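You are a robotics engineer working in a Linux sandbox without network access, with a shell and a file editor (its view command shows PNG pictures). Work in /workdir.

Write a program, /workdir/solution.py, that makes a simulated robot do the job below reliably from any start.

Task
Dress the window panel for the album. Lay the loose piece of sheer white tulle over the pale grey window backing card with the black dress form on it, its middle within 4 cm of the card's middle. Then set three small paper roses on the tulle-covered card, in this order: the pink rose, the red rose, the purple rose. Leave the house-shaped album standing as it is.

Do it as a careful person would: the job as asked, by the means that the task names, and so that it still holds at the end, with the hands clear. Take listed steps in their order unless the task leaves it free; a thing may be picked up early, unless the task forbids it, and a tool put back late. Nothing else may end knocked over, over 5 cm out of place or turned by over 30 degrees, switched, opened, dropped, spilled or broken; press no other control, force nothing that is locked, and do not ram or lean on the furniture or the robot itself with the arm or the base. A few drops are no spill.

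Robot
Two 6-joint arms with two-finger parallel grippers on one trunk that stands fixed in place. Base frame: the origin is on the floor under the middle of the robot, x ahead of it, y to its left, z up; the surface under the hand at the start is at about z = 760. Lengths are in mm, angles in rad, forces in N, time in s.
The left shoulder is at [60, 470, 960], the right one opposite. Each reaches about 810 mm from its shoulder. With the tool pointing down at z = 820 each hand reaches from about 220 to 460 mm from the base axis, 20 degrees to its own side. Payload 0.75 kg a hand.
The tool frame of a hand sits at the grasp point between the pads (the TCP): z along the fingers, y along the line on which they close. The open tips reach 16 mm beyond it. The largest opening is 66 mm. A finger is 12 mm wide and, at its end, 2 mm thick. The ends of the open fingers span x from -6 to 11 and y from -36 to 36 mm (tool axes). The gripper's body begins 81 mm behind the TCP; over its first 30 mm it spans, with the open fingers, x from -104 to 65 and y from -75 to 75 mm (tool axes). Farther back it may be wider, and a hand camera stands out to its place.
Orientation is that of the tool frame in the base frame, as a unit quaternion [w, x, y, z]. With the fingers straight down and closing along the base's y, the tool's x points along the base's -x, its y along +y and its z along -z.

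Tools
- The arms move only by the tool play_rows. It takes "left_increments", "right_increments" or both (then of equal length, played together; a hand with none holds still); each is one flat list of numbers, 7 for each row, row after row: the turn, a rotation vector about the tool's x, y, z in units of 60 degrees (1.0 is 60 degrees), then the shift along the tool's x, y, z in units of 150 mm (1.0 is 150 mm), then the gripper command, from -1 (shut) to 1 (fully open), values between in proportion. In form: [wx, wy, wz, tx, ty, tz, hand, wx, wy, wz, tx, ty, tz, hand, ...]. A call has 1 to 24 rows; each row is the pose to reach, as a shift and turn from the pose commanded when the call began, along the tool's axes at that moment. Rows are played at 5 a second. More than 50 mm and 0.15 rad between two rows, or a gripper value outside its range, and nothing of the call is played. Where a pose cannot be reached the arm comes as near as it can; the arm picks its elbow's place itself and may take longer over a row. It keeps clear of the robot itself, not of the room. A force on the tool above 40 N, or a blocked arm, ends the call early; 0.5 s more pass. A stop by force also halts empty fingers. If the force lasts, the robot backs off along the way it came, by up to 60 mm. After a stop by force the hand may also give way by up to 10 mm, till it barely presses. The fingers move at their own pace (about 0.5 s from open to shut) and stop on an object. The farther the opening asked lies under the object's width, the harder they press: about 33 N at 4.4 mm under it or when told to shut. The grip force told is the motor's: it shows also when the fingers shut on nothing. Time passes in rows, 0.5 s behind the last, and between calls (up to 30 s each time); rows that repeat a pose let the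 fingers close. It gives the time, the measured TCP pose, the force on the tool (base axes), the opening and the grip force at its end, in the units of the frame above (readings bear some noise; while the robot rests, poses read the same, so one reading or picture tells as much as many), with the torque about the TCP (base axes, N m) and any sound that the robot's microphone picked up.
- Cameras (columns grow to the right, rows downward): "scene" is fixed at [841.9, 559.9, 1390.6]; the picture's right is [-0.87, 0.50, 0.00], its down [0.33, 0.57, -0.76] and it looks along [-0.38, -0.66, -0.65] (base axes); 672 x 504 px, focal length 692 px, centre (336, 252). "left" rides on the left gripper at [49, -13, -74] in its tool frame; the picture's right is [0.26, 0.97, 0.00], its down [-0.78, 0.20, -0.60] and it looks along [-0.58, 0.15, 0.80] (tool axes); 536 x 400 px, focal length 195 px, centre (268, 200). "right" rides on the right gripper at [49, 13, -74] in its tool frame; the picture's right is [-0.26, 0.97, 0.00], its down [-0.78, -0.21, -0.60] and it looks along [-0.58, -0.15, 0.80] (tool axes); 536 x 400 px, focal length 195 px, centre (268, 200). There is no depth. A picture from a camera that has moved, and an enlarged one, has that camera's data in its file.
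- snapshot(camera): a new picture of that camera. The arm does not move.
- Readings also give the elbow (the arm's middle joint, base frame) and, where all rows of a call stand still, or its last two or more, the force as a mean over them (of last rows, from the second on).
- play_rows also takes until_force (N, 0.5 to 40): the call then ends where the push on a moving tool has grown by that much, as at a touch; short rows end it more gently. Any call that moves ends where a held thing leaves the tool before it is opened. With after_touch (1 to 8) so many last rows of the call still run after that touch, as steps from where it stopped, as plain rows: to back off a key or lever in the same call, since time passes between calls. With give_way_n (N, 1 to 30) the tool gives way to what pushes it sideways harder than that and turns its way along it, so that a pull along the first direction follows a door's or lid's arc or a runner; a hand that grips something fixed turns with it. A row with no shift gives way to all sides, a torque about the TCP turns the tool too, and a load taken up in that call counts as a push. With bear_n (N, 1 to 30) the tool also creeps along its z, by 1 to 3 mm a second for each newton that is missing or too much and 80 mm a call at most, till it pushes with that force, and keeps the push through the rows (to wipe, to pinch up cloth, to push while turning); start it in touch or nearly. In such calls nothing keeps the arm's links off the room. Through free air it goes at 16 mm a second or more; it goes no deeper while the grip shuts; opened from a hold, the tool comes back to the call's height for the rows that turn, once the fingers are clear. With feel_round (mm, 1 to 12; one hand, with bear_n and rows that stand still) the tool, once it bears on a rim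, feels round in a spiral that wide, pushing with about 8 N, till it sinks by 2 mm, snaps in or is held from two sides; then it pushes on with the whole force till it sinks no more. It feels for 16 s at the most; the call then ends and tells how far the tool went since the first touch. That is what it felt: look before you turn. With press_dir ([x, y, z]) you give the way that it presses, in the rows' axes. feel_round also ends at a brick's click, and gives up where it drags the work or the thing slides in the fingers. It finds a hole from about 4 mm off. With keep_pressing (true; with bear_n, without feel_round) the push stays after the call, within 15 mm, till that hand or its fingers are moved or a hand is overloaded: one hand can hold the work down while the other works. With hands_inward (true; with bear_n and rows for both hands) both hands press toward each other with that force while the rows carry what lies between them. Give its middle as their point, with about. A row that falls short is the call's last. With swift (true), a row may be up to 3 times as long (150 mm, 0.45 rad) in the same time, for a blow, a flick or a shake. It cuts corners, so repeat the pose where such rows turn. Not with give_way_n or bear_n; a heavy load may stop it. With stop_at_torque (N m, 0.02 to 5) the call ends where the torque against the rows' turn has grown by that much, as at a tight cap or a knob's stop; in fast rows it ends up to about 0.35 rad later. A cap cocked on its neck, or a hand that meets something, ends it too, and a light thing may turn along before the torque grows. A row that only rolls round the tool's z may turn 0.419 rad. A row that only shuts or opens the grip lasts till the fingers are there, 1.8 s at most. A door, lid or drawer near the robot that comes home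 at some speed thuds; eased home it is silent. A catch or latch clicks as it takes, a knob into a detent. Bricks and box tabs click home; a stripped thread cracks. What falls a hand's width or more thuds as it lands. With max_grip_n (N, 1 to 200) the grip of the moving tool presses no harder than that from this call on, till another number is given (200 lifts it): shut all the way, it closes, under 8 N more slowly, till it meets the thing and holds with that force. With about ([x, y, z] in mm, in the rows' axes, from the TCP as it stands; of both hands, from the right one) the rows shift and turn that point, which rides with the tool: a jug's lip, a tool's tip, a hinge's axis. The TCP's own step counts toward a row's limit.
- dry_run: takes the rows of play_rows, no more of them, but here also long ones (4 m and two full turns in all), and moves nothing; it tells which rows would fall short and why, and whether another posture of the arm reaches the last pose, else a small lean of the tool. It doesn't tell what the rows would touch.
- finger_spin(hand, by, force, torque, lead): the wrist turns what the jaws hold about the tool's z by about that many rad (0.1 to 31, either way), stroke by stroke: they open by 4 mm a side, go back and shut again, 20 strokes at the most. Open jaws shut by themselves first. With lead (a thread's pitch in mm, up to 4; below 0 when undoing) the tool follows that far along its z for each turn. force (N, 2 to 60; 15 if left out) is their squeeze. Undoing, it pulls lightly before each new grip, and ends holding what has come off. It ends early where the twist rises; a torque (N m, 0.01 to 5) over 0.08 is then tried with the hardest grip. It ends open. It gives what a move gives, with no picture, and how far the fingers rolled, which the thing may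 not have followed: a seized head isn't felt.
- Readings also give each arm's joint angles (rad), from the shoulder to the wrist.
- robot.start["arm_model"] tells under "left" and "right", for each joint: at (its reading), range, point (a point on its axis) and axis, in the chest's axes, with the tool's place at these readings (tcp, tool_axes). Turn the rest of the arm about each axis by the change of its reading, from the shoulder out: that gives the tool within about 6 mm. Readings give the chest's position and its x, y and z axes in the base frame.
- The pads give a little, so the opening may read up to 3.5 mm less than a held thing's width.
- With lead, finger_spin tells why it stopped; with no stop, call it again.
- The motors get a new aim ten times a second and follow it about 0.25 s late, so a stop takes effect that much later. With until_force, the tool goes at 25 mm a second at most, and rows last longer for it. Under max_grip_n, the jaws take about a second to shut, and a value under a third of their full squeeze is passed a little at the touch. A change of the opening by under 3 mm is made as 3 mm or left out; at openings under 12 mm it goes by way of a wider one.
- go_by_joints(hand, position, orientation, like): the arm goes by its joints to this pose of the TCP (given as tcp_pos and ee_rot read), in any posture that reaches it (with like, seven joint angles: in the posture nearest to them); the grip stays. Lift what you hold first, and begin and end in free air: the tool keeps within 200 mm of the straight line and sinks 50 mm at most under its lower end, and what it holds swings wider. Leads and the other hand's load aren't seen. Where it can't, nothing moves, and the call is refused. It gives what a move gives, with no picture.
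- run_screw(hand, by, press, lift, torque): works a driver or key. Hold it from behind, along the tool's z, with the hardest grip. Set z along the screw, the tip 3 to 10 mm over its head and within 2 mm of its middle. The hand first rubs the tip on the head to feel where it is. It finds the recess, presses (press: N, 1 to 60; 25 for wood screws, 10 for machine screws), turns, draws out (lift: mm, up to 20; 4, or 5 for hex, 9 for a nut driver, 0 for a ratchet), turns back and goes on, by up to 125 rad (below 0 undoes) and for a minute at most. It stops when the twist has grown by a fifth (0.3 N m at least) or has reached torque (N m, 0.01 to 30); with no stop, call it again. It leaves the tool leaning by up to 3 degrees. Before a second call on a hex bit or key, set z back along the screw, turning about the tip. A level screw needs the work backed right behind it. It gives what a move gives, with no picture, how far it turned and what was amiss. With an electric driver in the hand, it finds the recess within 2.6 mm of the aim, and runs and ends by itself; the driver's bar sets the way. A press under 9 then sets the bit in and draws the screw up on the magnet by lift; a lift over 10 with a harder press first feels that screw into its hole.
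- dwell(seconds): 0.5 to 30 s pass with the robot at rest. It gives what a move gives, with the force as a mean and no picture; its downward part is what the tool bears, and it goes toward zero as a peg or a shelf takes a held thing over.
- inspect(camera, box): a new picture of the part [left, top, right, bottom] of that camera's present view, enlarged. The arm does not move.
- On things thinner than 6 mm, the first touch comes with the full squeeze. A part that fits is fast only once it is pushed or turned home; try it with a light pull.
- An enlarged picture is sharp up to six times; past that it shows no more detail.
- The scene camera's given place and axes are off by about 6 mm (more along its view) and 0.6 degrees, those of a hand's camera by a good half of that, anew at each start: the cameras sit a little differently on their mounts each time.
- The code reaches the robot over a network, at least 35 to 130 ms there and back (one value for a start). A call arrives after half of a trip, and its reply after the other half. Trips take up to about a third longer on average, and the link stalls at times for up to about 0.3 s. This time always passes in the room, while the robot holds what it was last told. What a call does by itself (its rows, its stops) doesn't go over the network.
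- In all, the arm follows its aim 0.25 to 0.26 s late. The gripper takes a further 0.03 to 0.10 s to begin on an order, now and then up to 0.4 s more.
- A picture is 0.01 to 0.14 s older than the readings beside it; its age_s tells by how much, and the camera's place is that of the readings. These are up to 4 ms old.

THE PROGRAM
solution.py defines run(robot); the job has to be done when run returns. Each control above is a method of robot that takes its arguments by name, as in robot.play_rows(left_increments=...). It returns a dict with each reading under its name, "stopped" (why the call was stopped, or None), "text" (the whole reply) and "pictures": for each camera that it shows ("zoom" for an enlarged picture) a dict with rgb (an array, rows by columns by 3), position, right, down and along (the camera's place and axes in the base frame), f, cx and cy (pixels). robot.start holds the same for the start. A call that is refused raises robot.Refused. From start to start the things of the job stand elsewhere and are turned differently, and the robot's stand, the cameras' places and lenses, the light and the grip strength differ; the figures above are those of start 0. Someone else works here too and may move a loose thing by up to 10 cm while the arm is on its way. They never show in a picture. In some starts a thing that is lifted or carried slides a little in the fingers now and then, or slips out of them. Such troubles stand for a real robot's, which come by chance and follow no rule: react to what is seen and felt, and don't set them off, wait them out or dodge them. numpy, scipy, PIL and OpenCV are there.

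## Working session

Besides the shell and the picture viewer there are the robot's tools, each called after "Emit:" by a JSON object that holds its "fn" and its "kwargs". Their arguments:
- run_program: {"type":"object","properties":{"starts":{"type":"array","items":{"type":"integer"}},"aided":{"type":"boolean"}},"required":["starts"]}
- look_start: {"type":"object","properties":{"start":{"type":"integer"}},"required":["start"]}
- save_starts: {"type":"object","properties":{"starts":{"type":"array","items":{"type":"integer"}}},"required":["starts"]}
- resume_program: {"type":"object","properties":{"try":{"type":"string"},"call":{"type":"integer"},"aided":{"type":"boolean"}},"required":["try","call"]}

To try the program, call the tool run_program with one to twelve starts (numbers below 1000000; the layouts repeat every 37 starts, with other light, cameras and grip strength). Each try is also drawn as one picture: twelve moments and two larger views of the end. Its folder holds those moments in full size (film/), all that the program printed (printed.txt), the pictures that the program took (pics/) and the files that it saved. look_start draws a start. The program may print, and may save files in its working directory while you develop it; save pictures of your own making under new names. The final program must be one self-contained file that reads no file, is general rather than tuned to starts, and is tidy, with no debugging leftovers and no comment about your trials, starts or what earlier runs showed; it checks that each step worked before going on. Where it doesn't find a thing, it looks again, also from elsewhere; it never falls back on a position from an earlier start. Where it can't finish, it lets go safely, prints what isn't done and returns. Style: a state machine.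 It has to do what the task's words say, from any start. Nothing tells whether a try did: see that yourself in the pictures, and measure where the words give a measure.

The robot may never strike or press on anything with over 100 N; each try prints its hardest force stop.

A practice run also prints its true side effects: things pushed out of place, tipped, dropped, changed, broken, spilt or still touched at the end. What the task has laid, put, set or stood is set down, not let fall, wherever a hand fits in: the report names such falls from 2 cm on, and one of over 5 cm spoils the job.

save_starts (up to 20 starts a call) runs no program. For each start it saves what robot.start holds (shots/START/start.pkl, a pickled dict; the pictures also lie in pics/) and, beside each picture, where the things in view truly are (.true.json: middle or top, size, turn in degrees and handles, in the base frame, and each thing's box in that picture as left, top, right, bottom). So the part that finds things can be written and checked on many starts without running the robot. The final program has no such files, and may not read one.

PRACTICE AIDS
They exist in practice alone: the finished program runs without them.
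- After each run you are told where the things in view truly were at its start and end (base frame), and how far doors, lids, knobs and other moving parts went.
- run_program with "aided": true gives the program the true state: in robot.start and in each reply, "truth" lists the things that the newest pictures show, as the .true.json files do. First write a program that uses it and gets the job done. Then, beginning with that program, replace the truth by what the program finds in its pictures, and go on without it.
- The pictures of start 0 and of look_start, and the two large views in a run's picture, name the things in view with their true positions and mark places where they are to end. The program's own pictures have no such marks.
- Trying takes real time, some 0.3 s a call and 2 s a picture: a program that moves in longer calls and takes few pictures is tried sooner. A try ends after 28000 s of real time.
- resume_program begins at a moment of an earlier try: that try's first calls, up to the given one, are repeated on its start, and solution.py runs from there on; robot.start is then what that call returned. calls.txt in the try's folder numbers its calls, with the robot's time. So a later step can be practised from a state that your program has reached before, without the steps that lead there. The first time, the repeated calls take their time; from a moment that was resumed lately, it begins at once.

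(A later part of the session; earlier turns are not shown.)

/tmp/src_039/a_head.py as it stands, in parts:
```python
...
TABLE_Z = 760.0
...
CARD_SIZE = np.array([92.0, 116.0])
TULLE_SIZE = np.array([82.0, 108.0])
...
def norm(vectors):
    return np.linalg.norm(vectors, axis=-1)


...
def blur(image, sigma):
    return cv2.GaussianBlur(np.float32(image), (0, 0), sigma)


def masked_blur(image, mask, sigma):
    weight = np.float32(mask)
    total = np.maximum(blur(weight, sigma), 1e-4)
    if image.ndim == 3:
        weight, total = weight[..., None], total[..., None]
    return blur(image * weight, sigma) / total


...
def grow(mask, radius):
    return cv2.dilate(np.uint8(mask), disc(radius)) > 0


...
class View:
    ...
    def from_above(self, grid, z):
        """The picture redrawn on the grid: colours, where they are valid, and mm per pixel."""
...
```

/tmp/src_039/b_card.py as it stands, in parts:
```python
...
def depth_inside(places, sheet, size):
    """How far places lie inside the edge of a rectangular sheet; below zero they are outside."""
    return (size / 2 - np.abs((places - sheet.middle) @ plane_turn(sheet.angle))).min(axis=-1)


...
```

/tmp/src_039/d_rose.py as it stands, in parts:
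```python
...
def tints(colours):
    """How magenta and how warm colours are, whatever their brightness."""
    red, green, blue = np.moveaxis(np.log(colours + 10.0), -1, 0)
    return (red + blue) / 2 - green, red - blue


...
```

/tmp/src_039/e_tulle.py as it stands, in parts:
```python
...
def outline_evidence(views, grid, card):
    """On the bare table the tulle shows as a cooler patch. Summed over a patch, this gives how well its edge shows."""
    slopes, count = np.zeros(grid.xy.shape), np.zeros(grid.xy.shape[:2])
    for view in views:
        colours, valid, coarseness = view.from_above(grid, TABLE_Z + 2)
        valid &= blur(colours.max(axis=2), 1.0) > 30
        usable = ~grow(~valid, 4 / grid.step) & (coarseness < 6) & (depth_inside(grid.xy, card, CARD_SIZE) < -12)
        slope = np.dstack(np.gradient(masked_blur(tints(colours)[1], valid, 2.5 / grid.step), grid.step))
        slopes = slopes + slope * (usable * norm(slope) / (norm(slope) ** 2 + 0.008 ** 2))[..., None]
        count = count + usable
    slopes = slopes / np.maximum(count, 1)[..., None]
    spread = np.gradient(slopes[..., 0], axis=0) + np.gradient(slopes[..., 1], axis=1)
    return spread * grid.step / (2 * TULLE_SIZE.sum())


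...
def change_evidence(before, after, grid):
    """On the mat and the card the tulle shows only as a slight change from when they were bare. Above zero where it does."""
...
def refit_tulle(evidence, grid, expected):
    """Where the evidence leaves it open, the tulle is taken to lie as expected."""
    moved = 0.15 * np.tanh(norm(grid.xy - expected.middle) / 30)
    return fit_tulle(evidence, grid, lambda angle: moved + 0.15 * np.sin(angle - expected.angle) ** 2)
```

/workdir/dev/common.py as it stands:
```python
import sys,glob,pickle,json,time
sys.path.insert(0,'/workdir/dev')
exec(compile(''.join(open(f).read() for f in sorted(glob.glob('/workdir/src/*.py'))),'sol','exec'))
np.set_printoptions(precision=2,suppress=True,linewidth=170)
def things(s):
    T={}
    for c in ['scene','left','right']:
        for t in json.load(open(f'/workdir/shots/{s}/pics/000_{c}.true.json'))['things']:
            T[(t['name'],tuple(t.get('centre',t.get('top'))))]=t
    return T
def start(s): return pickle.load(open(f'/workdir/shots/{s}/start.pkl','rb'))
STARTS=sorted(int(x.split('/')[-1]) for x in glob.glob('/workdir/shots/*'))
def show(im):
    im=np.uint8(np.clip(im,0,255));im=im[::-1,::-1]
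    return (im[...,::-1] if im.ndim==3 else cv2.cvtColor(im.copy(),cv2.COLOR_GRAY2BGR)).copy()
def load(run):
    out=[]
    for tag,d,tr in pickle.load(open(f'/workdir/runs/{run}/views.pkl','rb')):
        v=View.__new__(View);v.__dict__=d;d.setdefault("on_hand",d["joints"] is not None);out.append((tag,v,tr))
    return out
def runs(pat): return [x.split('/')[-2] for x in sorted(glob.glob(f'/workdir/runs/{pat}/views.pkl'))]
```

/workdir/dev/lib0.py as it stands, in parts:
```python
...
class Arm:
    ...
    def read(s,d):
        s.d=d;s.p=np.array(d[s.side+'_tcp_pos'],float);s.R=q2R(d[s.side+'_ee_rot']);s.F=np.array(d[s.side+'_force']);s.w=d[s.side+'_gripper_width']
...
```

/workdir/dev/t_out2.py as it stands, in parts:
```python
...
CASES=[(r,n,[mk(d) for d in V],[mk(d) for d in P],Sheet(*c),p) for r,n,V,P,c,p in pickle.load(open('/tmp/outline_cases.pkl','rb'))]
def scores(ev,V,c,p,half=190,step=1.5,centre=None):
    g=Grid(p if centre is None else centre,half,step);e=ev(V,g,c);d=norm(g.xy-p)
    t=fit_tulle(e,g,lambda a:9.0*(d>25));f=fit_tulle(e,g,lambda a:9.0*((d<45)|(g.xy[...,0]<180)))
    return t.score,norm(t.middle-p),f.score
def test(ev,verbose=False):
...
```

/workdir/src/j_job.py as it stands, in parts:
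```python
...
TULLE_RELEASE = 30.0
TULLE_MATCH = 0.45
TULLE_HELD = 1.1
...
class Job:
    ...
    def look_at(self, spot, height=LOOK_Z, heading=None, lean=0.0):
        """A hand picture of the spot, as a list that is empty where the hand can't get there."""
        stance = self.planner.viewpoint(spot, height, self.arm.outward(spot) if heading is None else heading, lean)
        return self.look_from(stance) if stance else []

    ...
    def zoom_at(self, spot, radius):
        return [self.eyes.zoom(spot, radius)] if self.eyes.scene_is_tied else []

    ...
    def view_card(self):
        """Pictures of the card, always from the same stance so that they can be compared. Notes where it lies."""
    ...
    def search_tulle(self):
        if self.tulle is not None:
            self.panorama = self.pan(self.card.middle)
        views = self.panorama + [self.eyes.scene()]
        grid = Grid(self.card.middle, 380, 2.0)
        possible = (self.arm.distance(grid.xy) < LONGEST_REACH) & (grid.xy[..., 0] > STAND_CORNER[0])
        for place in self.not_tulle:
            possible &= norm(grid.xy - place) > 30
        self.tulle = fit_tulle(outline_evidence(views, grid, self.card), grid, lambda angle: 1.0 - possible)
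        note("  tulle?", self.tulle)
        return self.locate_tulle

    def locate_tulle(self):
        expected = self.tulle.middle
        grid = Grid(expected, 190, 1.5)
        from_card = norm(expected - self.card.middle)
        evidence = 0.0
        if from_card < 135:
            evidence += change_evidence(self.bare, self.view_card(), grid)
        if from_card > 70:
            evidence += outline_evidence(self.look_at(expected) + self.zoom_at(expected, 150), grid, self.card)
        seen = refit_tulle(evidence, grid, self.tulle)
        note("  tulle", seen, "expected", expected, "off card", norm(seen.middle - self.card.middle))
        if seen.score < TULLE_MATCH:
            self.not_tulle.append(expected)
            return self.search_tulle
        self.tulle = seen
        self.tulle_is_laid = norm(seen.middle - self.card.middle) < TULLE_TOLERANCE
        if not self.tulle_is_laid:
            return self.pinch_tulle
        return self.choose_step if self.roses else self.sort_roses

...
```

```bash
cd /workdir && cat > dev/t_out3.py <<'EOF'
from t_out2 import *
A=[]
for r,n,V,P,c,p in CASES:
    S=np.array([scores(outline_evidence,W,c,p) for W in [V]+[[v] for v in V]])
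    k=S[:,0].argmax();A.append((S[k,0],S[k,1],S[:,2].max(),S[:2,0].max(),S[:2,2].max()))
    if A[-1][0]<0.56 or A[-1][2]>0.44:print(r,n,S.ravel())
A=np.array(A);print(np.percentile(A,[0,2,10,50,90,98,100],axis=0))
EOF
python dev/t_out3.py
```

```text
013_start18 1 [ 0.03 21.84  0.28  0.03 21.84  0.28]
013_start5 1 [ 0.46  1.5   0.46  0.04 24.19  0.27  0.46  1.5   0.46]
017_start6 0 [0.72 2.12 0.39 0.69 2.12 0.31 0.74 2.12 0.44]
017_start7 0 [0.68 2.12 0.42 0.64 3.   0.33 0.74 1.5  0.44]
019_start32 0 [0.5  2.12 0.3  0.48 3.   0.28 0.51 2.12 0.32]
024_start41 0 [0.78 1.5  0.41 0.78 0.   0.38 0.79 2.12 0.45]
024_start41 1 [0.76 2.12 0.41 0.79 1.5  0.38 0.74 1.5  0.44]
030_start103 0 [0.61 2.12 0.37 0.55 1.5  0.3  0.66 3.35 0.44]
034_start126 2 [0.46 1.5  0.31 0.42 1.5  0.27 0.5  2.12 0.36]
035_start126 2 [0.56 2.12 0.26 0.5  2.12 0.28 0.46 2.12 0.28]
035_start97 0 [0.75 0.   0.38 0.72 0.   0.33 0.78 1.5  0.44]
038_start103 0 [0.61 1.5  0.37 0.56 0.   0.31 0.67 1.5  0.45]
038_start103 1 [0.54 3.   0.37 0.52 4.5  0.3  0.57 3.35 0.44]
038_start7 0 [0.68 1.5  0.42 0.63 1.5  0.32 0.73 1.5  0.44]
040_start133 0 [ 0.48  1.5   0.42  0.66  3.35  0.33  0.48 22.5   0.48]
[[ 0.03  0.    0.28  0.03  0.28]
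 [ 0.5   0.    0.3   0.47  0.3 ]
 [ 0.61  0.    0.34  0.58  0.31]
 [ 0.71  1.5   0.38  0.7   0.37]
 [ 0.79  3.    0.44  0.77  0.41]
 [ 0.83  5.7   0.45  0.82  0.42]
 [ 0.85 21.84  0.48  0.83  0.46]]
```

```bash
cd /workdir && cat > dev/t_out4.py <<'EOF'
from t_out2 import *
import t_out2
t_out2.CASES[:]=[c for c in CASES if not (c[0].startswith('013') and c[1]==1) and c[0][:3] not in('025','026','031','032','036')]
def make(k,soft,sig=2.5,strong=None):
    def ev(views, grid, card):
        slopes, count = np.zeros(grid.xy.shape), np.zeros(grid.xy.shape[:2])
        for view in views:
            colours, valid, coarseness = view.from_above(grid, TABLE_Z + 2)
            valid &= blur(colours.max(axis=2), 1.0) > 30
            usable = ~grow(~valid, 4 / grid.step) & (coarseness < 6) & (depth_inside(grid.xy, card, CARD_SIZE) < -12)
            m,w=tints(colours)
            slope = np.dstack(np.gradient(masked_blur(w-k*m, valid, sig / grid.step), grid.step))
            slopes = slopes + slope * (usable * norm(slope) / (norm(slope) ** 2 + soft ** 2))[..., None]
            count = count + usable
        slopes = slopes / np.maximum(count, 1)[..., None]
        spread = np.gradient(slopes[..., 0], axis=0) + np.gradient(slopes[..., 1], axis=1)
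        return spread * grid.step / (2 * TULLE_SIZE.sum())
    return ev
for a in eval(sys.argv[1]):
    print(a);test(make(*a));sys.stdout.flush()
EOF
timeout 560 python dev/t_out4.py "[(0,.008),(0,.005),(0,.0035),(1.2,.005),(2,.005)]"
```

```text
(0, 0.008)
true [0.46 0.49 0.55 0.69] err [1.5  2.3  7.65] false [0.36 0.41 0.42 0.42]
search true [0.5  0.54 0.57 0.68] false [0.42 0.51 0.55 0.55] margin [0.07 0.09 0.17 0.26]
(0, 0.005)
true [0.53 0.55 0.63 0.78] err [1.5  3.   7.65] false [0.41 0.45 0.48 0.49]
search true [0.53 0.61 0.7  0.79] false [0.51 0.6  0.65 0.65] margin [0.06 0.13 0.17 0.25]
(0, 0.0035)
true [0.54 0.58 0.68 0.82] err [1.5  3.   7.65] false [0.44 0.48 0.52 0.53]
search true [0.54 0.65 0.76 0.84] false [0.57 0.68 0.71 0.71] margin [0.05 0.08 0.13 0.22]
(1.2, 0.005)
true [0.53 0.55 0.71 0.8 ] err [1.5  2.12 6.18] false [0.42 0.46 0.51 0.53]
search true [0.54 0.62 0.73 0.81] false [0.48 0.53 0.59 0.59] margin [0.12 0.21 0.25 0.33]
(2, 0.005)
true [0.54 0.55 0.74 0.82] err [1.5  2.12 4.74] false [0.43 0.48 0.52 0.54]
search true [0.54 0.63 0.75 0.82] false [0.49 0.52 0.55 0.55] margin [0.16 0.2  0.26 0.35]
```

```bash
cd /workdir && cat > dev/t_out5.py <<'EOF'
import sys;arg=sys.argv[1];sys.argv[1]='[]'
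from t_out4 import *
for a in eval(arg):
    ev=make(*a);A=[];print(a)
    for r,n,V,P,c,p in CASES:
        S=np.array([scores(ev,W,c,p) for W in [V,V[:1]]])
        k=S[:,0].argmax();A.append((S[k,0],S[k,1],S[:,2].max(),r,n,S.ravel()))
    for x in sorted(A,key=lambda x:x[0])[:6]:print(x[3:])
    print(np.percentile([x[:3] for x in A],[0,2,10,50,90,98,100],axis=0).T)
EOF
timeout 560 python dev/t_out5.py "[(2,.005),(2,.008),(3,.006)]"
```

```text
(2, 0.005)
('019_start32', 0, array([0.54, 2.12, 0.43, 0.51, 3.  , 0.44]))
('035_start0', 2, array([0.54, 3.  , 0.42, 0.61, 2.12, 0.45]))
('035_start4', 2, array([0.61, 1.5 , 0.41, 0.57, 1.5 , 0.29]))
('035_start46', 2, array([0.63, 2.12, 0.43, 0.62, 1.5 , 0.43]))
('034_start126', 2, array([0.68, 1.5 , 0.4 , 0.67, 0.  , 0.36]))
('035_start126', 2, array([0.7 , 2.12, 0.36, 0.61, 2.12, 0.36]))
[[0.54 0.61 0.76 0.82 0.87 0.89 0.89]
 [0.   0.   0.   1.5  2.12 3.66 5.41]
 [0.36 0.38 0.4  0.44 0.48 0.52 0.54]]
(2, 0.008)
('019_start32', 0, array([0.52, 2.12, 0.34, 0.49, 3.  , 0.35]))
('034_start126', 2, array([0.57, 1.5 , 0.33, 0.54, 0.  , 0.29]))
('035_start46', 2, array([0.58, 2.12, 0.35, 0.56, 1.5 , 0.34]))
('035_start4', 2, array([0.59, 1.5 , 0.34, 0.55, 1.5 , 0.23]))
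('035_start0', 2, array([0.52, 3.  , 0.36, 0.59, 1.5 , 0.37]))
('035_start126', 2, array([0.62, 2.12, 0.28, 0.54, 2.12, 0.28]))
[[0.52 0.58 0.65 0.76 0.82 0.85 0.86]
 [0.   0.   0.   1.5  2.12 3.16 4.74]
 [0.28 0.32 0.34 0.38 0.42 0.47 0.49]]
(3, 0.006)
('019_start32', 0, array([0.53, 2.12, 0.45, 0.5 , 3.  , 0.46]))
('035_start0', 2, array([0.53, 3.  , 0.46, 0.61, 1.5 , 0.49]))
('035_start4', 2, array([0.61, 1.5 , 0.43, 0.57, 1.5 , 0.33]))
('035_start46', 2, array([0.62, 2.12, 0.43, 0.61, 1.5 , 0.44]))
('034_start126', 2, array([0.68, 2.12, 0.44, 0.67, 0.  , 0.39]))
('035_start126', 2, array([0.68, 2.12, 0.4 , 0.6 , 2.12, 0.39]))
[[0.53 0.61 0.74 0.81 0.87 0.89 0.9 ]
 [0.   0.   0.   1.5  2.12 3.66 5.41]
 [0.4  0.4  0.41 0.45 0.49 0.53 0.55]]
```

```bash
cd /workdir && python - <<'EOF'
import re
def sub(f,a,b):
    s=open(f).read();assert s.count(a)==1,(f,a,s.count(a));open(f,'w').write(s.replace(a,b))
sub('src/e_tulle.py','''        slope = np.dstack(np.gradient(masked_blur(tints(colours)[1], valid, 2.5 / grid.step), grid.step))
        slopes = slopes + slope * (usable * norm(slope) / (norm(slope) ** 2 + 0.008 ** 2))[..., None]
''','''        yellowness = np.log((colours[..., 1] + 10) / (colours[..., 2] + 10))
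        slope = np.dstack(np.gradient(masked_blur(yellowness, valid, 2.5 / grid.step), grid.step))
        slopes = slopes + slope * (usable * norm(slope) / (norm(slope) ** 2 + 0.004 ** 2))[..., None]
''')
sub('src/e_tulle.py','shows as a cooler patch','shows as a bluer patch')
sub('src/j_job.py','TULLE_MATCH = 0.45','TULLE_MATCH = 0.5')
sub('src/j_job.py','for place in self.not_tulle:','for place in self.not_tulle[-3:]:')
sub('src/j_job.py','''        evidence = 0.0
        if from_card < 135:
            evidence += change_evidence(self.bare, self.view_card(), grid)
        if from_card > 70:
            evidence += outline_evidence(self.look_at(expected) + self.zoom_at(expected, 150), grid, self.card)
        seen = refit_tulle(evidence, grid, self.tulle)
''','''        change = change_evidence(self.bare, self.view_card(), grid) if from_card < 135 else 0.0
        views = self.look_at(expected) + self.zoom_at(expected, 150) if from_card > 70 else []
        seen = max((refit_tulle(change + outline_evidence(chosen, grid, self.card), grid, self.tulle) for chosen in (views, views[:1])),
                   key=lambda sheet: sheet.score)
''')
sub('src/j_job.py','''    def locate_tulle(self):
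''','''    def locate_tulle(self):
        """Look closely with both cameras; the hand's picture counts alone where the album hides the tulle from the other."""
''')
EOF
sed -n '/def plan_tulle/,/def pinch_tulle/p' src/j_job.py; sh dev/final.sh; python dev/unused.py
```

```text
    def plan_tulle(self):
        """The stances that pinch a lengthwise fold of the tulle, and lay it square on the card."""
        twist = wrap(2 * (self.card.angle - self.tulle.angle)) / 2
        angle = self.card.angle - twist
        offset = plane_turn(angle) @ PINCH_POINT
        plans = []
        for side in (-1, 1):
            heading = angle + side * np.pi / 2
            takes = [(30 * (lean - WORK_LEAN) ** 2, Stance(self.tulle.middle + offset, TABLE_Z, heading, lean, side * PINCH_CANT))
                     for lean in np.radians(np.arange(7, 46, 4))]
            lays = [(4 * skew ** 2, Stance(self.card.middle + plane_turn(twist + skew) @ offset, CARD_Z, heading + twist + skew, lean))
                    for lean in np.radians(np.arange(7, 48, 4)) for skew in np.radians(np.arange(-90, 91, 10))]
            pair = self.planner.best_pair(takes, lays, lambda take, lay: 30 * (take.lean - lay.lean) ** 2)
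            if pair:
                plans.append((sum(map(self.planner.cost, pair)) + 4 * (pair[1].heading - heading - twist) ** 2, pair))
        if not plans:
            raise Unfinished("the tulle is out of reach")
        return min(plans, key=lambda plan: plan[0])[1]

    def levelled(self, take):
        """Both fingertips have to bear on the tulle. In an empty pinch it follows the lower one, which is then raised."""
        if self.empty_pinch is not None:
            dragged = (take.place - self.empty_pinch.place) @ toward(self.empty_pinch.heading + np.pi / 2)
            self.cant_trim = np.clip(self.cant_trim - CANT_STEP * np.clip(dragged / 8, -1, 1), -MOST_CANT, MOST_CANT)
            note("NB dragged", dragged, np.degrees(self.cant_trim))
            self.empty_pinch = None
        return take._replace(cant=take.cant + self.cant_trim)

    def pinch_tulle(self):
1432 solution.py
def __init__
def __init__
def __init__
def __init__
def __init__
def __init__
def __init__
longest 136
```

View /workdir/runs/039_start140/film.png

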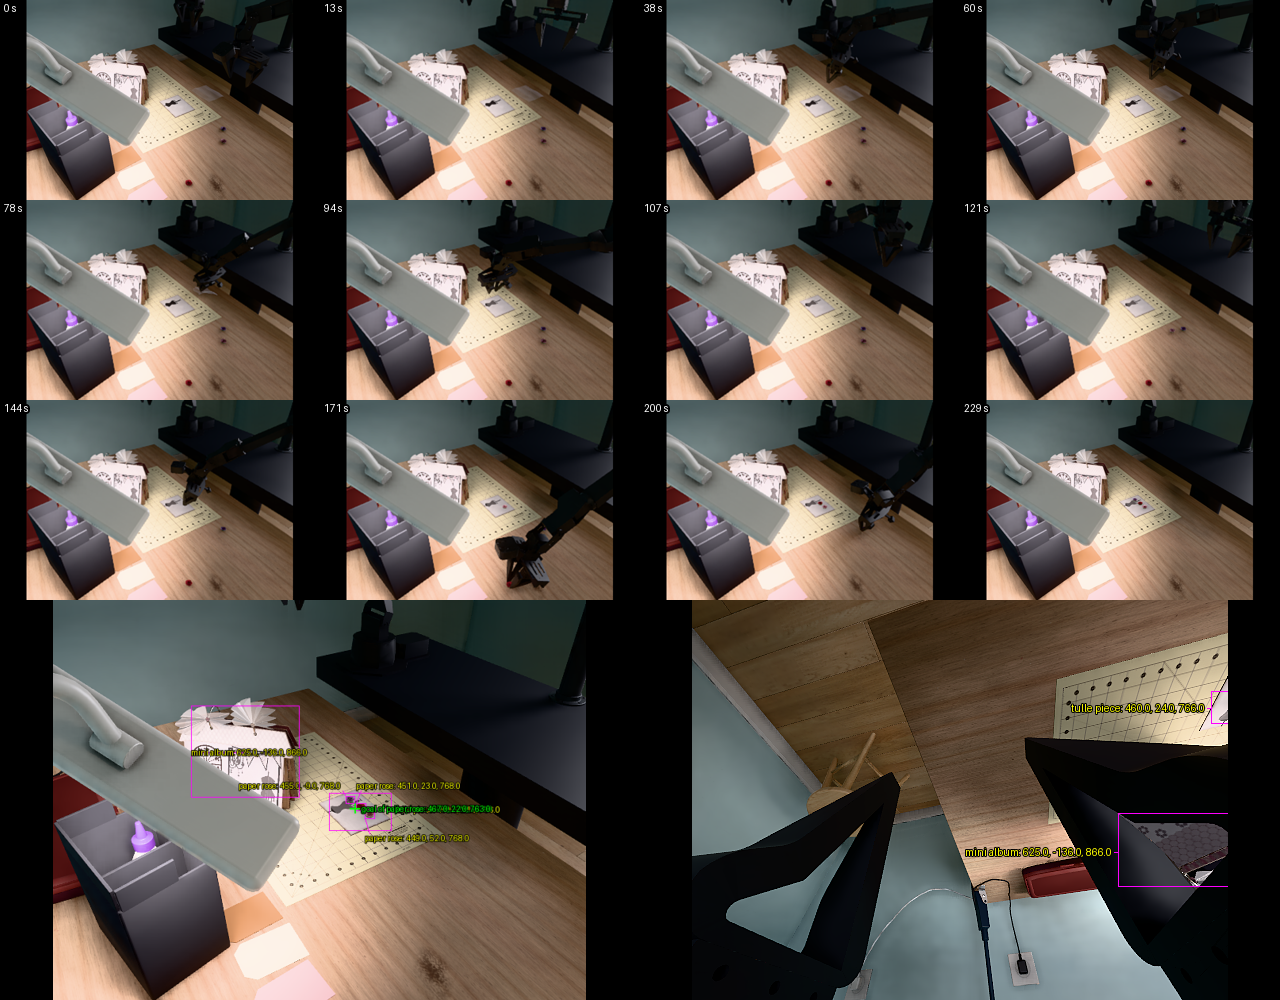

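```bash
cd /workdir && cp solution.py /tmp/solution_041.py && rm -rf /tmp/src_041 && cp -r src /tmp/src_041
```

```text
(no output)
```

Emit:
{"fn": "run_program", "kwargs": {"starts": [133,144,145,146,147,148,149,150,151,152,153,154]}}

```text
start 133: the program ran to its end; ended at 228 s after 139 calls; force stops 0; side effects: none; picture: runs/041_start133/film.png
truly, at the start (base frame, mm): tulle piece middle [304.0, 17.0, 763.0], its own corners [[258.0, 71.0, 760.0], [266.0, -36.0, 760.0], [348.0, -36.0, 760.0], [340.0, 71.0, 760.0]], 100% lying open; window backing top [467.0, 22.0, 763.0], turned -92.0 degrees; paper rose middle [445.0, 264.0, 764.0], turned 136.0 degrees; paper rose middle [611.0, 216.0, 764.0], turned -11.0 degrees; paper rose middle [272.0, 211.0, 764.0], turned 149.0 degrees; mini album middle [512.0, -246.0, 866.0], turned -160.0 degrees; small tulle bow middle [461.0, -214.0, 969.0], its own corners [[482.0, -200.0, 995.0], [462.0, -207.0, 999.0], [438.0, -212.0, 994.0], [492.0, -198.0, 987.0]], 23% lying open; small tulle bow knot middle [462.0, -218.0, 954.0], turned to -0.0 degrees (shut 0.0, open 188.0); large tulle bow knot middle [548.0, -203.0, 954.0], turned to -0.1 degrees (shut 0.0, open 188.0); album cover middle [502.0, -194.0, 860.0], turned to 24.8 degrees (shut 0.0, open 255.0); large tulle bow middle [549.0, -193.0, 956.0], its own corners [[492.0, -205.0, 946.0], [560.0, -187.0, 978.0], [575.0, -180.0, 924.0], [601.0, -180.0, 932.0]], 34% lying open; flowered album page middle [510.0, -230.0, 850.0], turned to 9.6 degrees (shut 0.0, open 255.0); striped album page middle [512.0, -224.0, 847.0], turned to 8.4 degrees (shut 0.0, open 255.0); dotted album page middle [513.0, -247.0, 850.0], turned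 to 2.7 degrees (shut 0.0, open 255.0); window backing middle [467.0, 22.0, 762.0], turned -90.0 degrees; craft mat top [527.0, -68.0, 761.0], turned -90.0 degrees
truly, at the end (base frame, mm): tulle piece middle [482.0, 21.0, 767.0], its own corners [[438.0, 76.0, 764.0], [447.0, -31.0, 763.0], [517.0, -34.0, 766.0], [520.0, 70.0, 764.0]], 97% lying open; window backing top [467.0, 22.0, 763.0], turned -92.0 degrees; paper rose middle [463.0, 52.0, 768.0], turned 148.0 degrees; paper rose middle [457.0, 25.0, 768.0], turned -38.0 degrees; paper rose middle [447.0, -1.0, 768.0], turned -103.0 degrees; mini album middle [512.0, -246.0, 866.0], turned -160.0 degrees; album twine middle [410.0, -269.0, 861.0]; small tulle bow middle [461.0, -214.0, 969.0], its own corners [[482.0, -200.0, 995.0], [462.0, -207.0, 999.0], [438.0, -212.0, 994.0], [492.0, -198.0, 987.0]], 23% lying open; small tulle bow knot middle [462.0, -218.0, 954.0], turned to -0.0 degrees (shut 0.0, open 188.0); dotted album page middle [513.0, -247.0, 850.0], turned to 2.7 degrees (shut 0.0, open 255.0); large tulle bow knot middle [548.0, -203.0, 954.0], turned to -0.1 degrees (shut 0.0, open 188.0); flowered album page middle [510.0, -230.0, 850.0], turned to 9.6 degrees (shut 0.0, open 255.0); striped album page middle [512.0, -224.0, 847.0], turned to 8.4 degrees (shut 0.0, open 255.0); large tulle bow middle [549.0, -193.0, 956.0], its own corners [[492.0, -205.0, 946.0], [560.0, -187.0, 978.0], [575.0, -180.0, 924.0], [601.0, -180.0, 932.0]], 34% lying open; album cover middle [502.0, -194.0, 860.0], turned to 24.8 degrees (shut 0.0, open 255.0); window frame middle [554.0, 605.0, 761.0], turned -93.0 degrees
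truly, parts that move: small tulle bow knot turns from 0 (shut) to 188 (open) degrees: -0 at the start, -0 to -0 on the way, -0 at the end; large tulle bow knot turns from 0 (shut) to 188 (open) degrees: -0.1 at the start, -0.1 to -0.1 on the way, -0.1 at the end; album cover turns from 0 (shut) to 255 (open) degrees: 24.8 at the start, 24.8 to 24.8 on the way, 24.8 at the end; flowered album page turns from 0 (shut) to 255 (open) degrees: 9.6 at the start, 9.6 to 9.6 on the way, 9.6 at the end; striped album page turns from 0 (shut) to 255 (open) degrees: 8.4 at the start, 8.4 to 8.4 on the way, 8.4 at the end; dotted album page turns from 0 (shut) to 255 (open) degrees: 2.7 at the start, 2.7 to 2.7 on the way, 2.7 at the end; desk lamp head turns from 0 (shut) to 50 (open) degrees: 0 at the start, 0 to 0 on the way, 0 at the end

start 144: the program ran to its end; ended at 233 s after 145 calls; force stops 0; side effects: none; picture: runs/041_start144/film.png
truly, at the start (base frame, mm): tulle piece middle [304.0, 67.0, 763.0], its own corners [[258.0, 121.0, 760.0], [266.0, 14.0, 760.0], [348.0, 14.0, 760.0], [340.0, 121.0, 760.0]], 100% lying open; window backing top [467.0, 72.0, 763.0], turned -92.0 degrees; paper rose middle [329.0, 296.0, 764.0], turned -69.0 degrees; paper rose middle [515.0, 338.0, 764.0], turned -40.0 degrees; paper rose middle [287.0, 324.0, 764.0], turned 132.0 degrees; mini album middle [604.0, -203.0, 866.0], turned -161.0 degrees; small tulle bow middle [553.0, -170.0, 969.0], its own corners [[574.0, -156.0, 995.0], [555.0, -163.0, 999.0], [531.0, -168.0, 994.0], [585.0, -154.0, 987.0]], 23% lying open; small tulle bow knot middle [554.0, -174.0, 954.0], turned to -0.1 degrees (shut 0.0, open 188.0); album twine middle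 [501.0, -224.0, 861.0]; window backing middle [467.0, 72.0, 762.0], turned -90.0 degrees; album cover middle [595.0, -151.0, 860.0], turned to 24.8 degrees (shut 0.0, open 255.0); striped photo flap middle [563.0, -211.0, 826.0], turned to 0.0 degrees (shut 0.0, open 165.0); craft mat top [527.0, -18.0, 761.0], turned -90.0 degrees; flowered album page middle [602.0, -187.0, 850.0], turned to 9.6 degrees (shut 0.0, open 255.0); striped album page middle [604.0, -181.0, 847.0], turned to 8.5 degrees (shut 0.0, open 255.0); large tulle bow knot middle [640.0, -160.0, 954.0], turned to -0.2 degrees (shut 0.0, open 188.0)
truly, at the end (base frame, mm): tulle piece middle [479.0, 75.0, 766.0], its own corners [[441.0, 134.0, 764.0], [439.0, 26.0, 763.0], [509.0, 16.0, 769.0], [522.0, 121.0, 762.0]], 97% lying open; window backing top [467.0, 72.0, 763.0], turned -92.0 degrees; paper rose middle [461.0, 104.0, 768.0], turned -162.0 degrees; paper rose middle [460.0, 73.0, 768.0], turned -53.0 degrees; paper rose middle [454.0, 44.0, 768.0], turned -127.0 degrees; mini album middle [604.0, -203.0, 866.0], turned -161.0 degrees; small tulle bow middle [553.0, -170.0, 969.0], its own corners [[574.0, -156.0, 995.0], [555.0, -163.0, 999.0], [531.0, -167.0, 994.0], [585.0, -154.0, 987.0]], 23% lying open; dotted album page middle [605.0, -204.0, 850.0], turned to 2.7 degrees (shut 0.0, open 255.0); flowered album page middle [602.0, -187.0, 850.0], turned to 9.6 degrees (shut 0.0, open 255.0); striped album page middle [604.0, -181.0, 847.0], turned to 8.4 degrees (shut 0.0, open 255.0)
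truly, parts that move: small tulle bow knot turns from 0 (shut) to 188 (open) degrees: -0.1 at the start, -0.1 to -0.1 on the way, -0.1 at the end; album cover turns from 0 (shut) to 255 (open) degrees: 24.8 at the start, 24.8 to 24.8 on the way, 24.8 at the end; striped photo flap turns from 0 (shut) to 165 (open) degrees: 0 at the start, 0 to 0 on the way, 0 at the end; flowered album page turns from 0 (shut) to 255 (open) degrees: 9.6 at the start, 9.6 to 9.6 on the way, 9.6 at the end; striped album page turns from 0 (shut) to 255 (open) degrees: 8.5 at the start, 8.4 to 8.5 on the way, 8.4 at the end; large tulle bow knot turns from 0 (shut) to 188 (open) degrees: -0.2 at the start, -0.2 to -0.2 on the way, -0.2 at the end; dotted album page turns from 0 (shut) to 255 (open) degrees: 2.8 at the start, 2.7 to 2.8 on the way, 2.7 at the end

start 145: the program ran to its end; ended at 249 s after 154 calls; force stops 0; side effects: none; picture: runs/041_start145/film.png
truly, at the start (base frame, mm): tulle piece middle [304.0, 17.0, 763.0], its own corners [[258.0, 71.0, 760.0], [266.0, -36.0, 760.0], [348.0, -36.0, 760.0], [340.0, 71.0, 760.0]], 100% lying open; window backing top [467.0, 22.0, 763.0], turned -92.0 degrees; paper rose middle [395.0, 291.0, 764.0], turned 95.0 degrees; paper rose middle [541.0, 187.0, 764.0], turned -18.0 degrees; paper rose middle [328.0, 372.0, 764.0], turned -34.0 degrees; mini album middle [629.0, -189.0, 866.0], turned 90.0 degrees; large tulle bow knot middle [657.0, -237.0, 954.0], turned to -0.1 degrees (shut 0.0, open 188.0); dotted album page middle [627.0, -190.0, 850.0], turned to 2.7 degrees (shut 0.0, open 255.0); large tulle bow middle [666.0, -242.0, 956.0], its own corners [[675.0, -185.0, 946.0], [668.0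, -255.0, 978.0], [670.0, -271.0, 924.0], [661.0, -295.0, 932.0]], 33% lying open; flowered album page middle [645.0, -193.0, 850.0], turned to 9.6 degrees (shut 0.0, open 255.0); striped album page middle [650.0, -197.0, 847.0], turned to 8.4 degrees (shut 0.0, open 255.0); small tulle bow knot middle [672.0, -151.0, 954.0], turned to -0.0 degrees (shut 0.0, open 188.0); small tulle bow middle [677.0, -152.0, 969.0], its own corners [[683.0, -176.0, 995.0], [682.0, -156.0, 999.0], [686.0, -132.0, 994.0], [681.0, -187.0, 987.0]], 22% lying open; album twine middle [642.0, -85.0, 861.0]; craft mat top [527.0, -68.0, 761.0], turned -90.0 degrees; album cover middle [681.0, -197.0, 860.0], turned to 24.8 degrees (shut 0.0, open 255.0)
truly, at the end (base frame, mm): tulle piece middle [472.0, 20.0, 766.0], its own corners [[431.0, 78.0, 764.0], [434.0, -30.0, 763.0], [503.0, -37.0, 767.0], [513.0, 67.0, 763.0]], 99% lying open; window backing top [467.0, 22.0, 763.0], turned -92.0 degrees; paper rose middle [454.0, 53.0, 767.0], turned 170.0 degrees; paper rose middle [455.0, 23.0, 768.0], turned -40.0 degrees; paper rose middle [454.0, -6.0, 768.0], turned 54.0 degrees; mini album middle [629.0, -189.0, 866.0], turned 90.0 degrees; large tulle bow middle [666.0, -242.0, 956.0], its own corners [[675.0, -185.0, 946.0], [668.0, -255.0, 978.0], [670.0, -271.0, 923.0], [661.0, -295.0, 932.0]], 33% lying open
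truly, parts that move: large tulle bow knot turns from 0 (shut) to 188 (open) degrees: -0.1 at the start, -0.1 to -0.1 on the way, -0.1 at the end; dotted album page turns from 0 (shut) to 255 (open) degrees: 2.7 at the start, 2.7 to 2.7 on the way, 2.7 at the end; flowered album page turns from 0 (shut) to 255 (open) degrees: 9.6 at the start, 9.6 to 9.6 on the way, 9.6 at the end; striped album page turns from 0 (shut) to 255 (open) degrees: 8.4 at the start, 8.4 to 8.4 on the way, 8.4 at the end; small tulle bow knot turns from 0 (shut) to 188 (open) degrees: -0 at the start, -0 to -0 on the way, -0 at the end; album cover turns from 0 (shut) to 255 (open) degrees: 24.8 at the start, 24.8 to 24.8 on the way, 24.8 at the end; desk lamp head turns from 0 (shut) to 50 (open) degrees: 0 at the start, 0 to 0 on the way, 0 at the end

start 146: the program ran to its end; ended at 233 s after 149 calls; force stops 0; side effects: none; picture: runs/041_start146/film.png
truly, at the start (base frame, mm): tulle piece middle [304.0, -33.0, 763.0], its own corners [[258.0, 21.0, 760.0], [266.0, -86.0, 760.0], [348.0, -86.0, 760.0], [340.0, 21.0, 760.0]], 100% lying open; window backing top [467.0, -28.0, 763.0], turned -92.0 degrees; paper rose middle [339.0, 159.0, 764.0], turned -84.0 degrees; paper rose middle [550.0, 343.0, 764.0], turned -85.0 degrees; paper rose middle [279.0, 270.0, 764.0], turned 163.0 degrees; mini album middle [616.0, -231.0, 866.0], turned -66.0 degrees; large tulle bow middle [561.0, -198.0, 956.0], its own corners [[576.0, -254.0, 946.0], [554.0, -187.0, 978.0], [545.0, -173.0, 924.0], [544.0, -147.0, 932.0]], 34% lying open; large tulle bow knot middle [570.0, -198.0, 954.0], turned to -0.1 degrees (shut 0.0, open 188.0); window backing middle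 [467.0, -28.0, 762.0], turned -90.0 degrees; small tulle bow middle [587.0, -284.0, 969.0], its own corners [[572.0, -265.0, 995.0], [581.0, -283.0, 999.0], [587.0, -307.0, 994.0], [569.0, -254.0, 987.0]], 23% lying open; small tulle bow knot middle [592.0, -283.0, 954.0], turned to -0.0 degrees (shut 0.0, open 188.0); album cover middle [565.0, -245.0, 860.0], turned to 24.8 degrees (shut 0.0, open 255.0); striped album page middle [594.0, -233.0, 847.0], turned to 8.5 degrees (shut 0.0, open 255.0); flowered album page middle [600.0, -234.0, 850.0], turned to 9.6 degrees (shut 0.0, open 255.0); craft mat top [527.0, -118.0, 761.0], turned -90.0 degrees; dotted album page middle [617.0, -230.0, 850.0], turned to 2.8 degrees (shut 0.0, open 255.0)
truly, at the end (base frame, mm): tulle piece middle [469.0, -28.0, 765.0], its own corners [[416.0, 20.0, 764.0], [439.0, -86.0, 763.0], [515.0, -78.0, 765.0], [498.0, 28.0, 764.0]], 100% lying open; window backing top [467.0, -28.0, 763.0], turned -92.0 degrees; paper rose middle [448.0, 2.0, 768.0], turned -119.0 degrees; paper rose middle [452.0, -28.0, 768.0], turned -121.0 degrees; paper rose middle [459.0, -59.0, 767.0], turned -97.0 degrees; mini album middle [616.0, -231.0, 866.0], turned -66.0 degrees; small tulle bow middle [587.0, -284.0, 969.0], its own corners [[572.0, -265.0, 995.0], [581.0, -283.0, 999.0], [587.0, -307.0, 994.0], [569.0, -254.0, 987.0]], 23% lying open; small tulle bow knot middle [592.0, -283.0, 954.0], turned to -0.0 degrees (shut 0.0, open 188.0); large tulle bow middle [560.0, -198.0, 956.0], its own corners [[576.0, -254.0, 946.0], [554.0, -187.0, 978.0], [545.0, -173.0, 923.0], [544.0, -147.0, 932.0]], 34% lying open; large tulle bow knot middle [570.0, -199.0, 954.0], turned to -0.1 degrees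 (shut 0.0, open 188.0); album cover middle [565.0, -245.0, 860.0], turned to 24.8 degrees (shut 0.0, open 255.0); striped album page middle [594.0, -233.0, 847.0], turned to 8.4 degrees (shut 0.0, open 255.0); flowered album page middle [600.0, -234.0, 850.0], turned to 9.6 degrees (shut 0.0, open 255.0); dotted album page middle [617.0, -230.0, 850.0], turned to 2.7 degrees (shut 0.0, open 255.0); card tag middle [581.0, -190.0, 825.0], turned -76.0 degrees
truly, parts that move: large tulle bow knot turns from 0 (shut) to 188 (open) degrees: -0.1 at the start, -0.1 to -0.1 on the way, -0.1 at the end; small tulle bow knot turns from 0 (shut) to 188 (open) degrees: -0 at the start, -0 to -0 on the way, -0 at the end; album cover turns from 0 (shut) to 255 (open) degrees: 24.8 at the start, 24.8 to 24.8 on the way, 24.8 at the end; striped album page turns from 0 (shut) to 255 (open) degrees: 8.5 at the start, 8.4 to 8.5 on the way, 8.4 at the end; flowered album page turns from 0 (shut) to 255 (open) degrees: 9.6 at the start, 9.6 to 9.6 on the way, 9.6 at the end; dotted album page turns from 0 (shut) to 255 (open) degrees: 2.8 at the start, 2.7 to 2.8 on the way, 2.7 at the end; desk lamp head turns from 0 (shut) to 50 (open) degrees: 0 at the start, 0 to 0 on the way, 0 at the end

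start 147: the program ran to its end; ended at 229 s after 149 calls; force stops 0; side effects: none; picture: runs/041_start147/film.png
truly, at the start (base frame, mm): tulle piece middle [304.0, -33.0, 763.0], its own corners [[258.0, 21.0, 760.0], [266.0, -86.0, 760.0], [348.0, -86.0, 760.0], [340.0, 21.0, 760.0]], 100% lying open; window backing top [467.0, -28.0, 763.0], turned -92.0 degrees; paper rose middle [450.0, 201.0, 764.0], turned -88.0 degrees; paper rose middle [517.0, 300.0, 764.0], turned 146.0 degrees; paper rose middle [451.0, 323.0, 764.0], turned 61.0 degrees; mini album middle [544.0, -230.0, 866.0], turned -5.0 degrees; large tulle bow middle [488.0, -263.0, 956.0], its own corners [[544.0, -276.0, 946.0], [475.0, -263.0, 978.0], [459.0, -264.0, 924.0], [435.0, -252.0, 932.0]], 31% lying open; large tulle bow knot middle [493.0, -254.0, 954.0], turned to -0.1 degrees (shut 0.0, open 188.0); small tulle bow middle [577.0, -281.0, 969.0], its own corners [[552.0, -285.0, 995.0], [573.0, -286.0, 999.0], [596.0, -292.0, 994.0], [542.0, -282.0, 987.0]], 22% lying open; card tag middle [491.0, -241.0, 825.0], turned -15.0 degrees; album cover middle [531.0, -281.0, 860.0], turned to 24.8 degrees (shut 0.0, open 255.0); flowered album page middle [539.0, -245.0, 850.0], turned to 9.6 degrees (shut 0.0, open 255.0); striped album page middle [535.0, -250.0, 847.0], turned to 8.5 degrees (shut 0.0, open 255.0); dotted album page middle [543.0, -228.0, 850.0], turned to 2.8 degrees (shut 0.0, open 255.0); window backing middle [467.0, -28.0, 762.0], turned -90.0 degrees; pink photo flap middle [580.0, -258.0, 829.0], turned to -0.0 degrees (shut 0.0, open 165.0)
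truly, at the end (base frame, mm): tulle piece middle [477.0, -23.0, 766.0], its own corners [[418.0, 15.0, 764.0], [460.0, -84.0, 763.0], [528.0, -64.0, 767.0], [498.0, 36.0, 765.0]], 100% lying open; window backing top [467.0, -28.0, 763.0], turned -92.0 degrees; paper rose middle [449.0, 2.0, 768.0], turned -91.0 degrees; paper rose middle [454.0, -27.0, 768.0], turned 126.0 degrees; paper rose middle [461.0, -56.0, 768.0], turned 130.0 degrees; mini album middle [544.0, -230.0, 866.0], turned -5.0 degrees; large tulle bow middle [488.0, -263.0, 956.0], its own corners [[544.0, -276.0, 946.0], [475.0, -263.0, 978.0], [459.0, -264.0, 924.0], [435.0, -252.0, 932.0]], 31% lying open; small tulle bow middle [577.0, -281.0, 969.0], its own corners [[552.0, -285.0, 995.0], [573.0, -286.0, 999.0], [596.0, -292.0, 994.0], [542.0, -282.0, 987.0]], 22% lying open; album cover middle [531.0, -281.0, 860.0], turned to 24.8 degrees (shut 0.0, open 255.0); striped album page middle [535.0, -250.0, 847.0], turned to 8.4 degrees (shut 0.0, open 255.0); flowered album page middle [539.0, -245.0, 850.0], turned to 9.6 degrees (shut 0.0, open 255.0); dotted album page middle [543.0, -228.0, 850.0], turned to 2.7 degrees (shut 0.0, open 255.0)
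truly, parts that move: large tulle bow knot turns from 0 (shut) to 188 (open) degrees: -0.1 at the start, -0.1 to -0.1 on the way, -0.1 at the end; album cover turns from 0 (shut) to 255 (open) degrees: 24.8 at the start, 24.8 to 24.8 on the way, 24.8 at the end; flowered album page turns from 0 (shut) to 255 (open) degrees: 9.6 at the start, 9.6 to 9.6 on the way, 9.6 at the end; striped album page turns from 0 (shut) to 255 (open) degrees: 8.5 at the start, 8.4 to 8.5 on the way, 8.4 at the end; dotted album page turns from 0 (shut) to 255 (open) degrees: 2.8 at the start, 2.7 to 2.8 on the way, 2.7 at the end; pink photo flap turns from 0 (shut) to 165 (open) degrees: -0 at the start, -0 to -0 on the way, -0 at the end; small tulle bow knot turns from 0 (shut) to 188 (open) degrees: -0 at the start, -0 to -0 on the way, -0 at the end; desk lamp head turns from 0 (shut) to 50 (open) degrees: 0 at the start, 0 to 0 on the way, 0 at the end

start 148: the program ran to its end; ended at 253 s after 171 calls; force stops 0; side effects: none; picture: runs/041_start148/film.png
truly, at the start (base frame, mm): tulle piece middle [304.0, 17.0, 763.0], its own corners [[258.0, 71.0, 760.0], [266.0, -36.0, 760.0], [348.0, -36.0, 760.0], [340.0, 71.0, 760.0]], 100% lying open; window backing top [467.0, 22.0, 763.0], turned -92.0 degrees; paper rose middle [415.0, 207.0, 764.0], turned 115.0 degrees; paper rose middle [546.0, 249.0, 764.0], turned 24.0 degrees; paper rose middle [457.0, 311.0, 764.0], turned -127.0 degrees; mini album middle [611.0, -225.0, 866.0], turned -86.0 degrees; large tulle bow middle [570.0, -175.0, 956.0], its own corners [[566.0, -232.0, 946.0], [568.0, -162.0, 978.0], [565.0, -146.0, 923.0], [573.0, -121.0, 932.0]], 31% lying open; large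 tulle bow knot middle [579.0, -179.0, 954.0], turned to -0.1 degrees (shut 0.0, open 188.0); small tulle bow middle [566.0, -265.0, 969.0], its own corners [[558.0, -241.0, 995.0], [560.0, -262.0, 999.0], [558.0, -286.0, 994.0], [559.0, -231.0, 987.0]], 23% lying open; small tulle bow knot middle [570.0, -266.0, 954.0], turned to -0.0 degrees (shut 0.0, open 188.0); album cover middle [559.0, -220.0, 860.0], turned to 24.8 degrees (shut 0.0, open 255.0); window backing middle [467.0, 22.0, 762.0], turned -90.0 degrees; striped album page middle [590.0, -219.0, 847.0], turned to 8.5 degrees (shut 0.0, open 255.0); craft mat top [527.0, -68.0, 761.0], turned -90.0 degrees; flowered album page middle [595.0, -223.0, 850.0], turned to 9.6 degrees (shut 0.0, open 255.0); dotted album page middle [613.0, -224.0, 850.0], turned to 2.7 degrees (shut 0.0, open 255.0)
truly, at the end (base frame, mm): tulle piece middle [474.0, 28.0, 766.0], its own corners [[440.0, 90.0, 764.0], [430.0, -18.0, 763.0], [503.0, -32.0, 771.0], [520.0, 71.0, 762.0]], 100% lying open; window backing top [467.0, 22.0, 763.0], turned -92.0 degrees; paper rose middle [460.0, 56.0, 768.0], turned 144.0 degrees; paper rose middle [455.0, 29.0, 768.0], turned 57.0 degrees; paper rose middle [454.0, -3.0, 767.0], turned -119.0 degrees; mini album middle [611.0, -225.0, 866.0], turned -86.0 degrees; small tulle bow middle [566.0, -265.0, 969.0], its own corners [[558.0, -241.0, 995.0], [560.0, -262.0, 999.0], [558.0, -286.0, 994.0], [559.0, -231.0, 987.0]], 23% lying open; small tulle bow knot middle [570.0, -266.0, 954.0], turned to -0.0 degrees (shut 0.0, open 188.0); album twine middle [604.0, -330.0, 861.0]; window frame middle [554.0, 605.0, 761.0], turned -93.0 degrees; album cover middle [559.0, -220.0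, 860.0], turned to 24.9 degrees (shut 0.0, open 255.0); large tulle bow knot middle [580.0, -179.0, 954.0], turned to -0.1 degrees (shut 0.0, open 188.0); large tulle bow middle [571.0, -175.0, 956.0], its own corners [[566.0, -232.0, 946.0], [568.0, -162.0, 978.0], [565.0, -146.0, 923.0], [573.0, -121.0, 932.0]], 31% lying open; flowered album page middle [595.0, -223.0, 850.0], turned to 9.6 degrees (shut 0.0, open 255.0); striped album page middle [590.0, -219.0, 847.0], turned to 8.3 degrees (shut 0.0, open 255.0); dotted album page middle [613.0, -224.0, 850.0], turned to 2.6 degrees (shut 0.0, open 255.0)
truly, parts that move: large tulle bow knot turns from 0 (shut) to 188 (open) degrees: -0.1 at the start, -0.1 to -0.1 on the way, -0.1 at the end; small tulle bow knot turns from 0 (shut) to 188 (open) degrees: -0 at the start, -0 to -0 on the way, -0 at the end; album cover turns from 0 (shut) to 255 (open) degrees: 24.8 at the start, 24.8 to 24.9 on the way, 24.9 at the end; striped album page turns from 0 (shut) to 255 (open) degrees: 8.5 at the start, 8.3 to 8.5 on the way, 8.3 at the end; flowered album page turns from 0 (shut) to 255 (open) degrees: 9.6 at the start, 9.6 to 9.6 on the way, 9.6 at the end; dotted album page turns from 0 (shut) to 255 (open) degrees: 2.7 at the start, 2.6 to 2.7 on the way, 2.6 at the end; desk lamp head turns from 0 (shut) to 50 (open) degrees: 0 at the start, 0 to 0 on the way, 0 at the end

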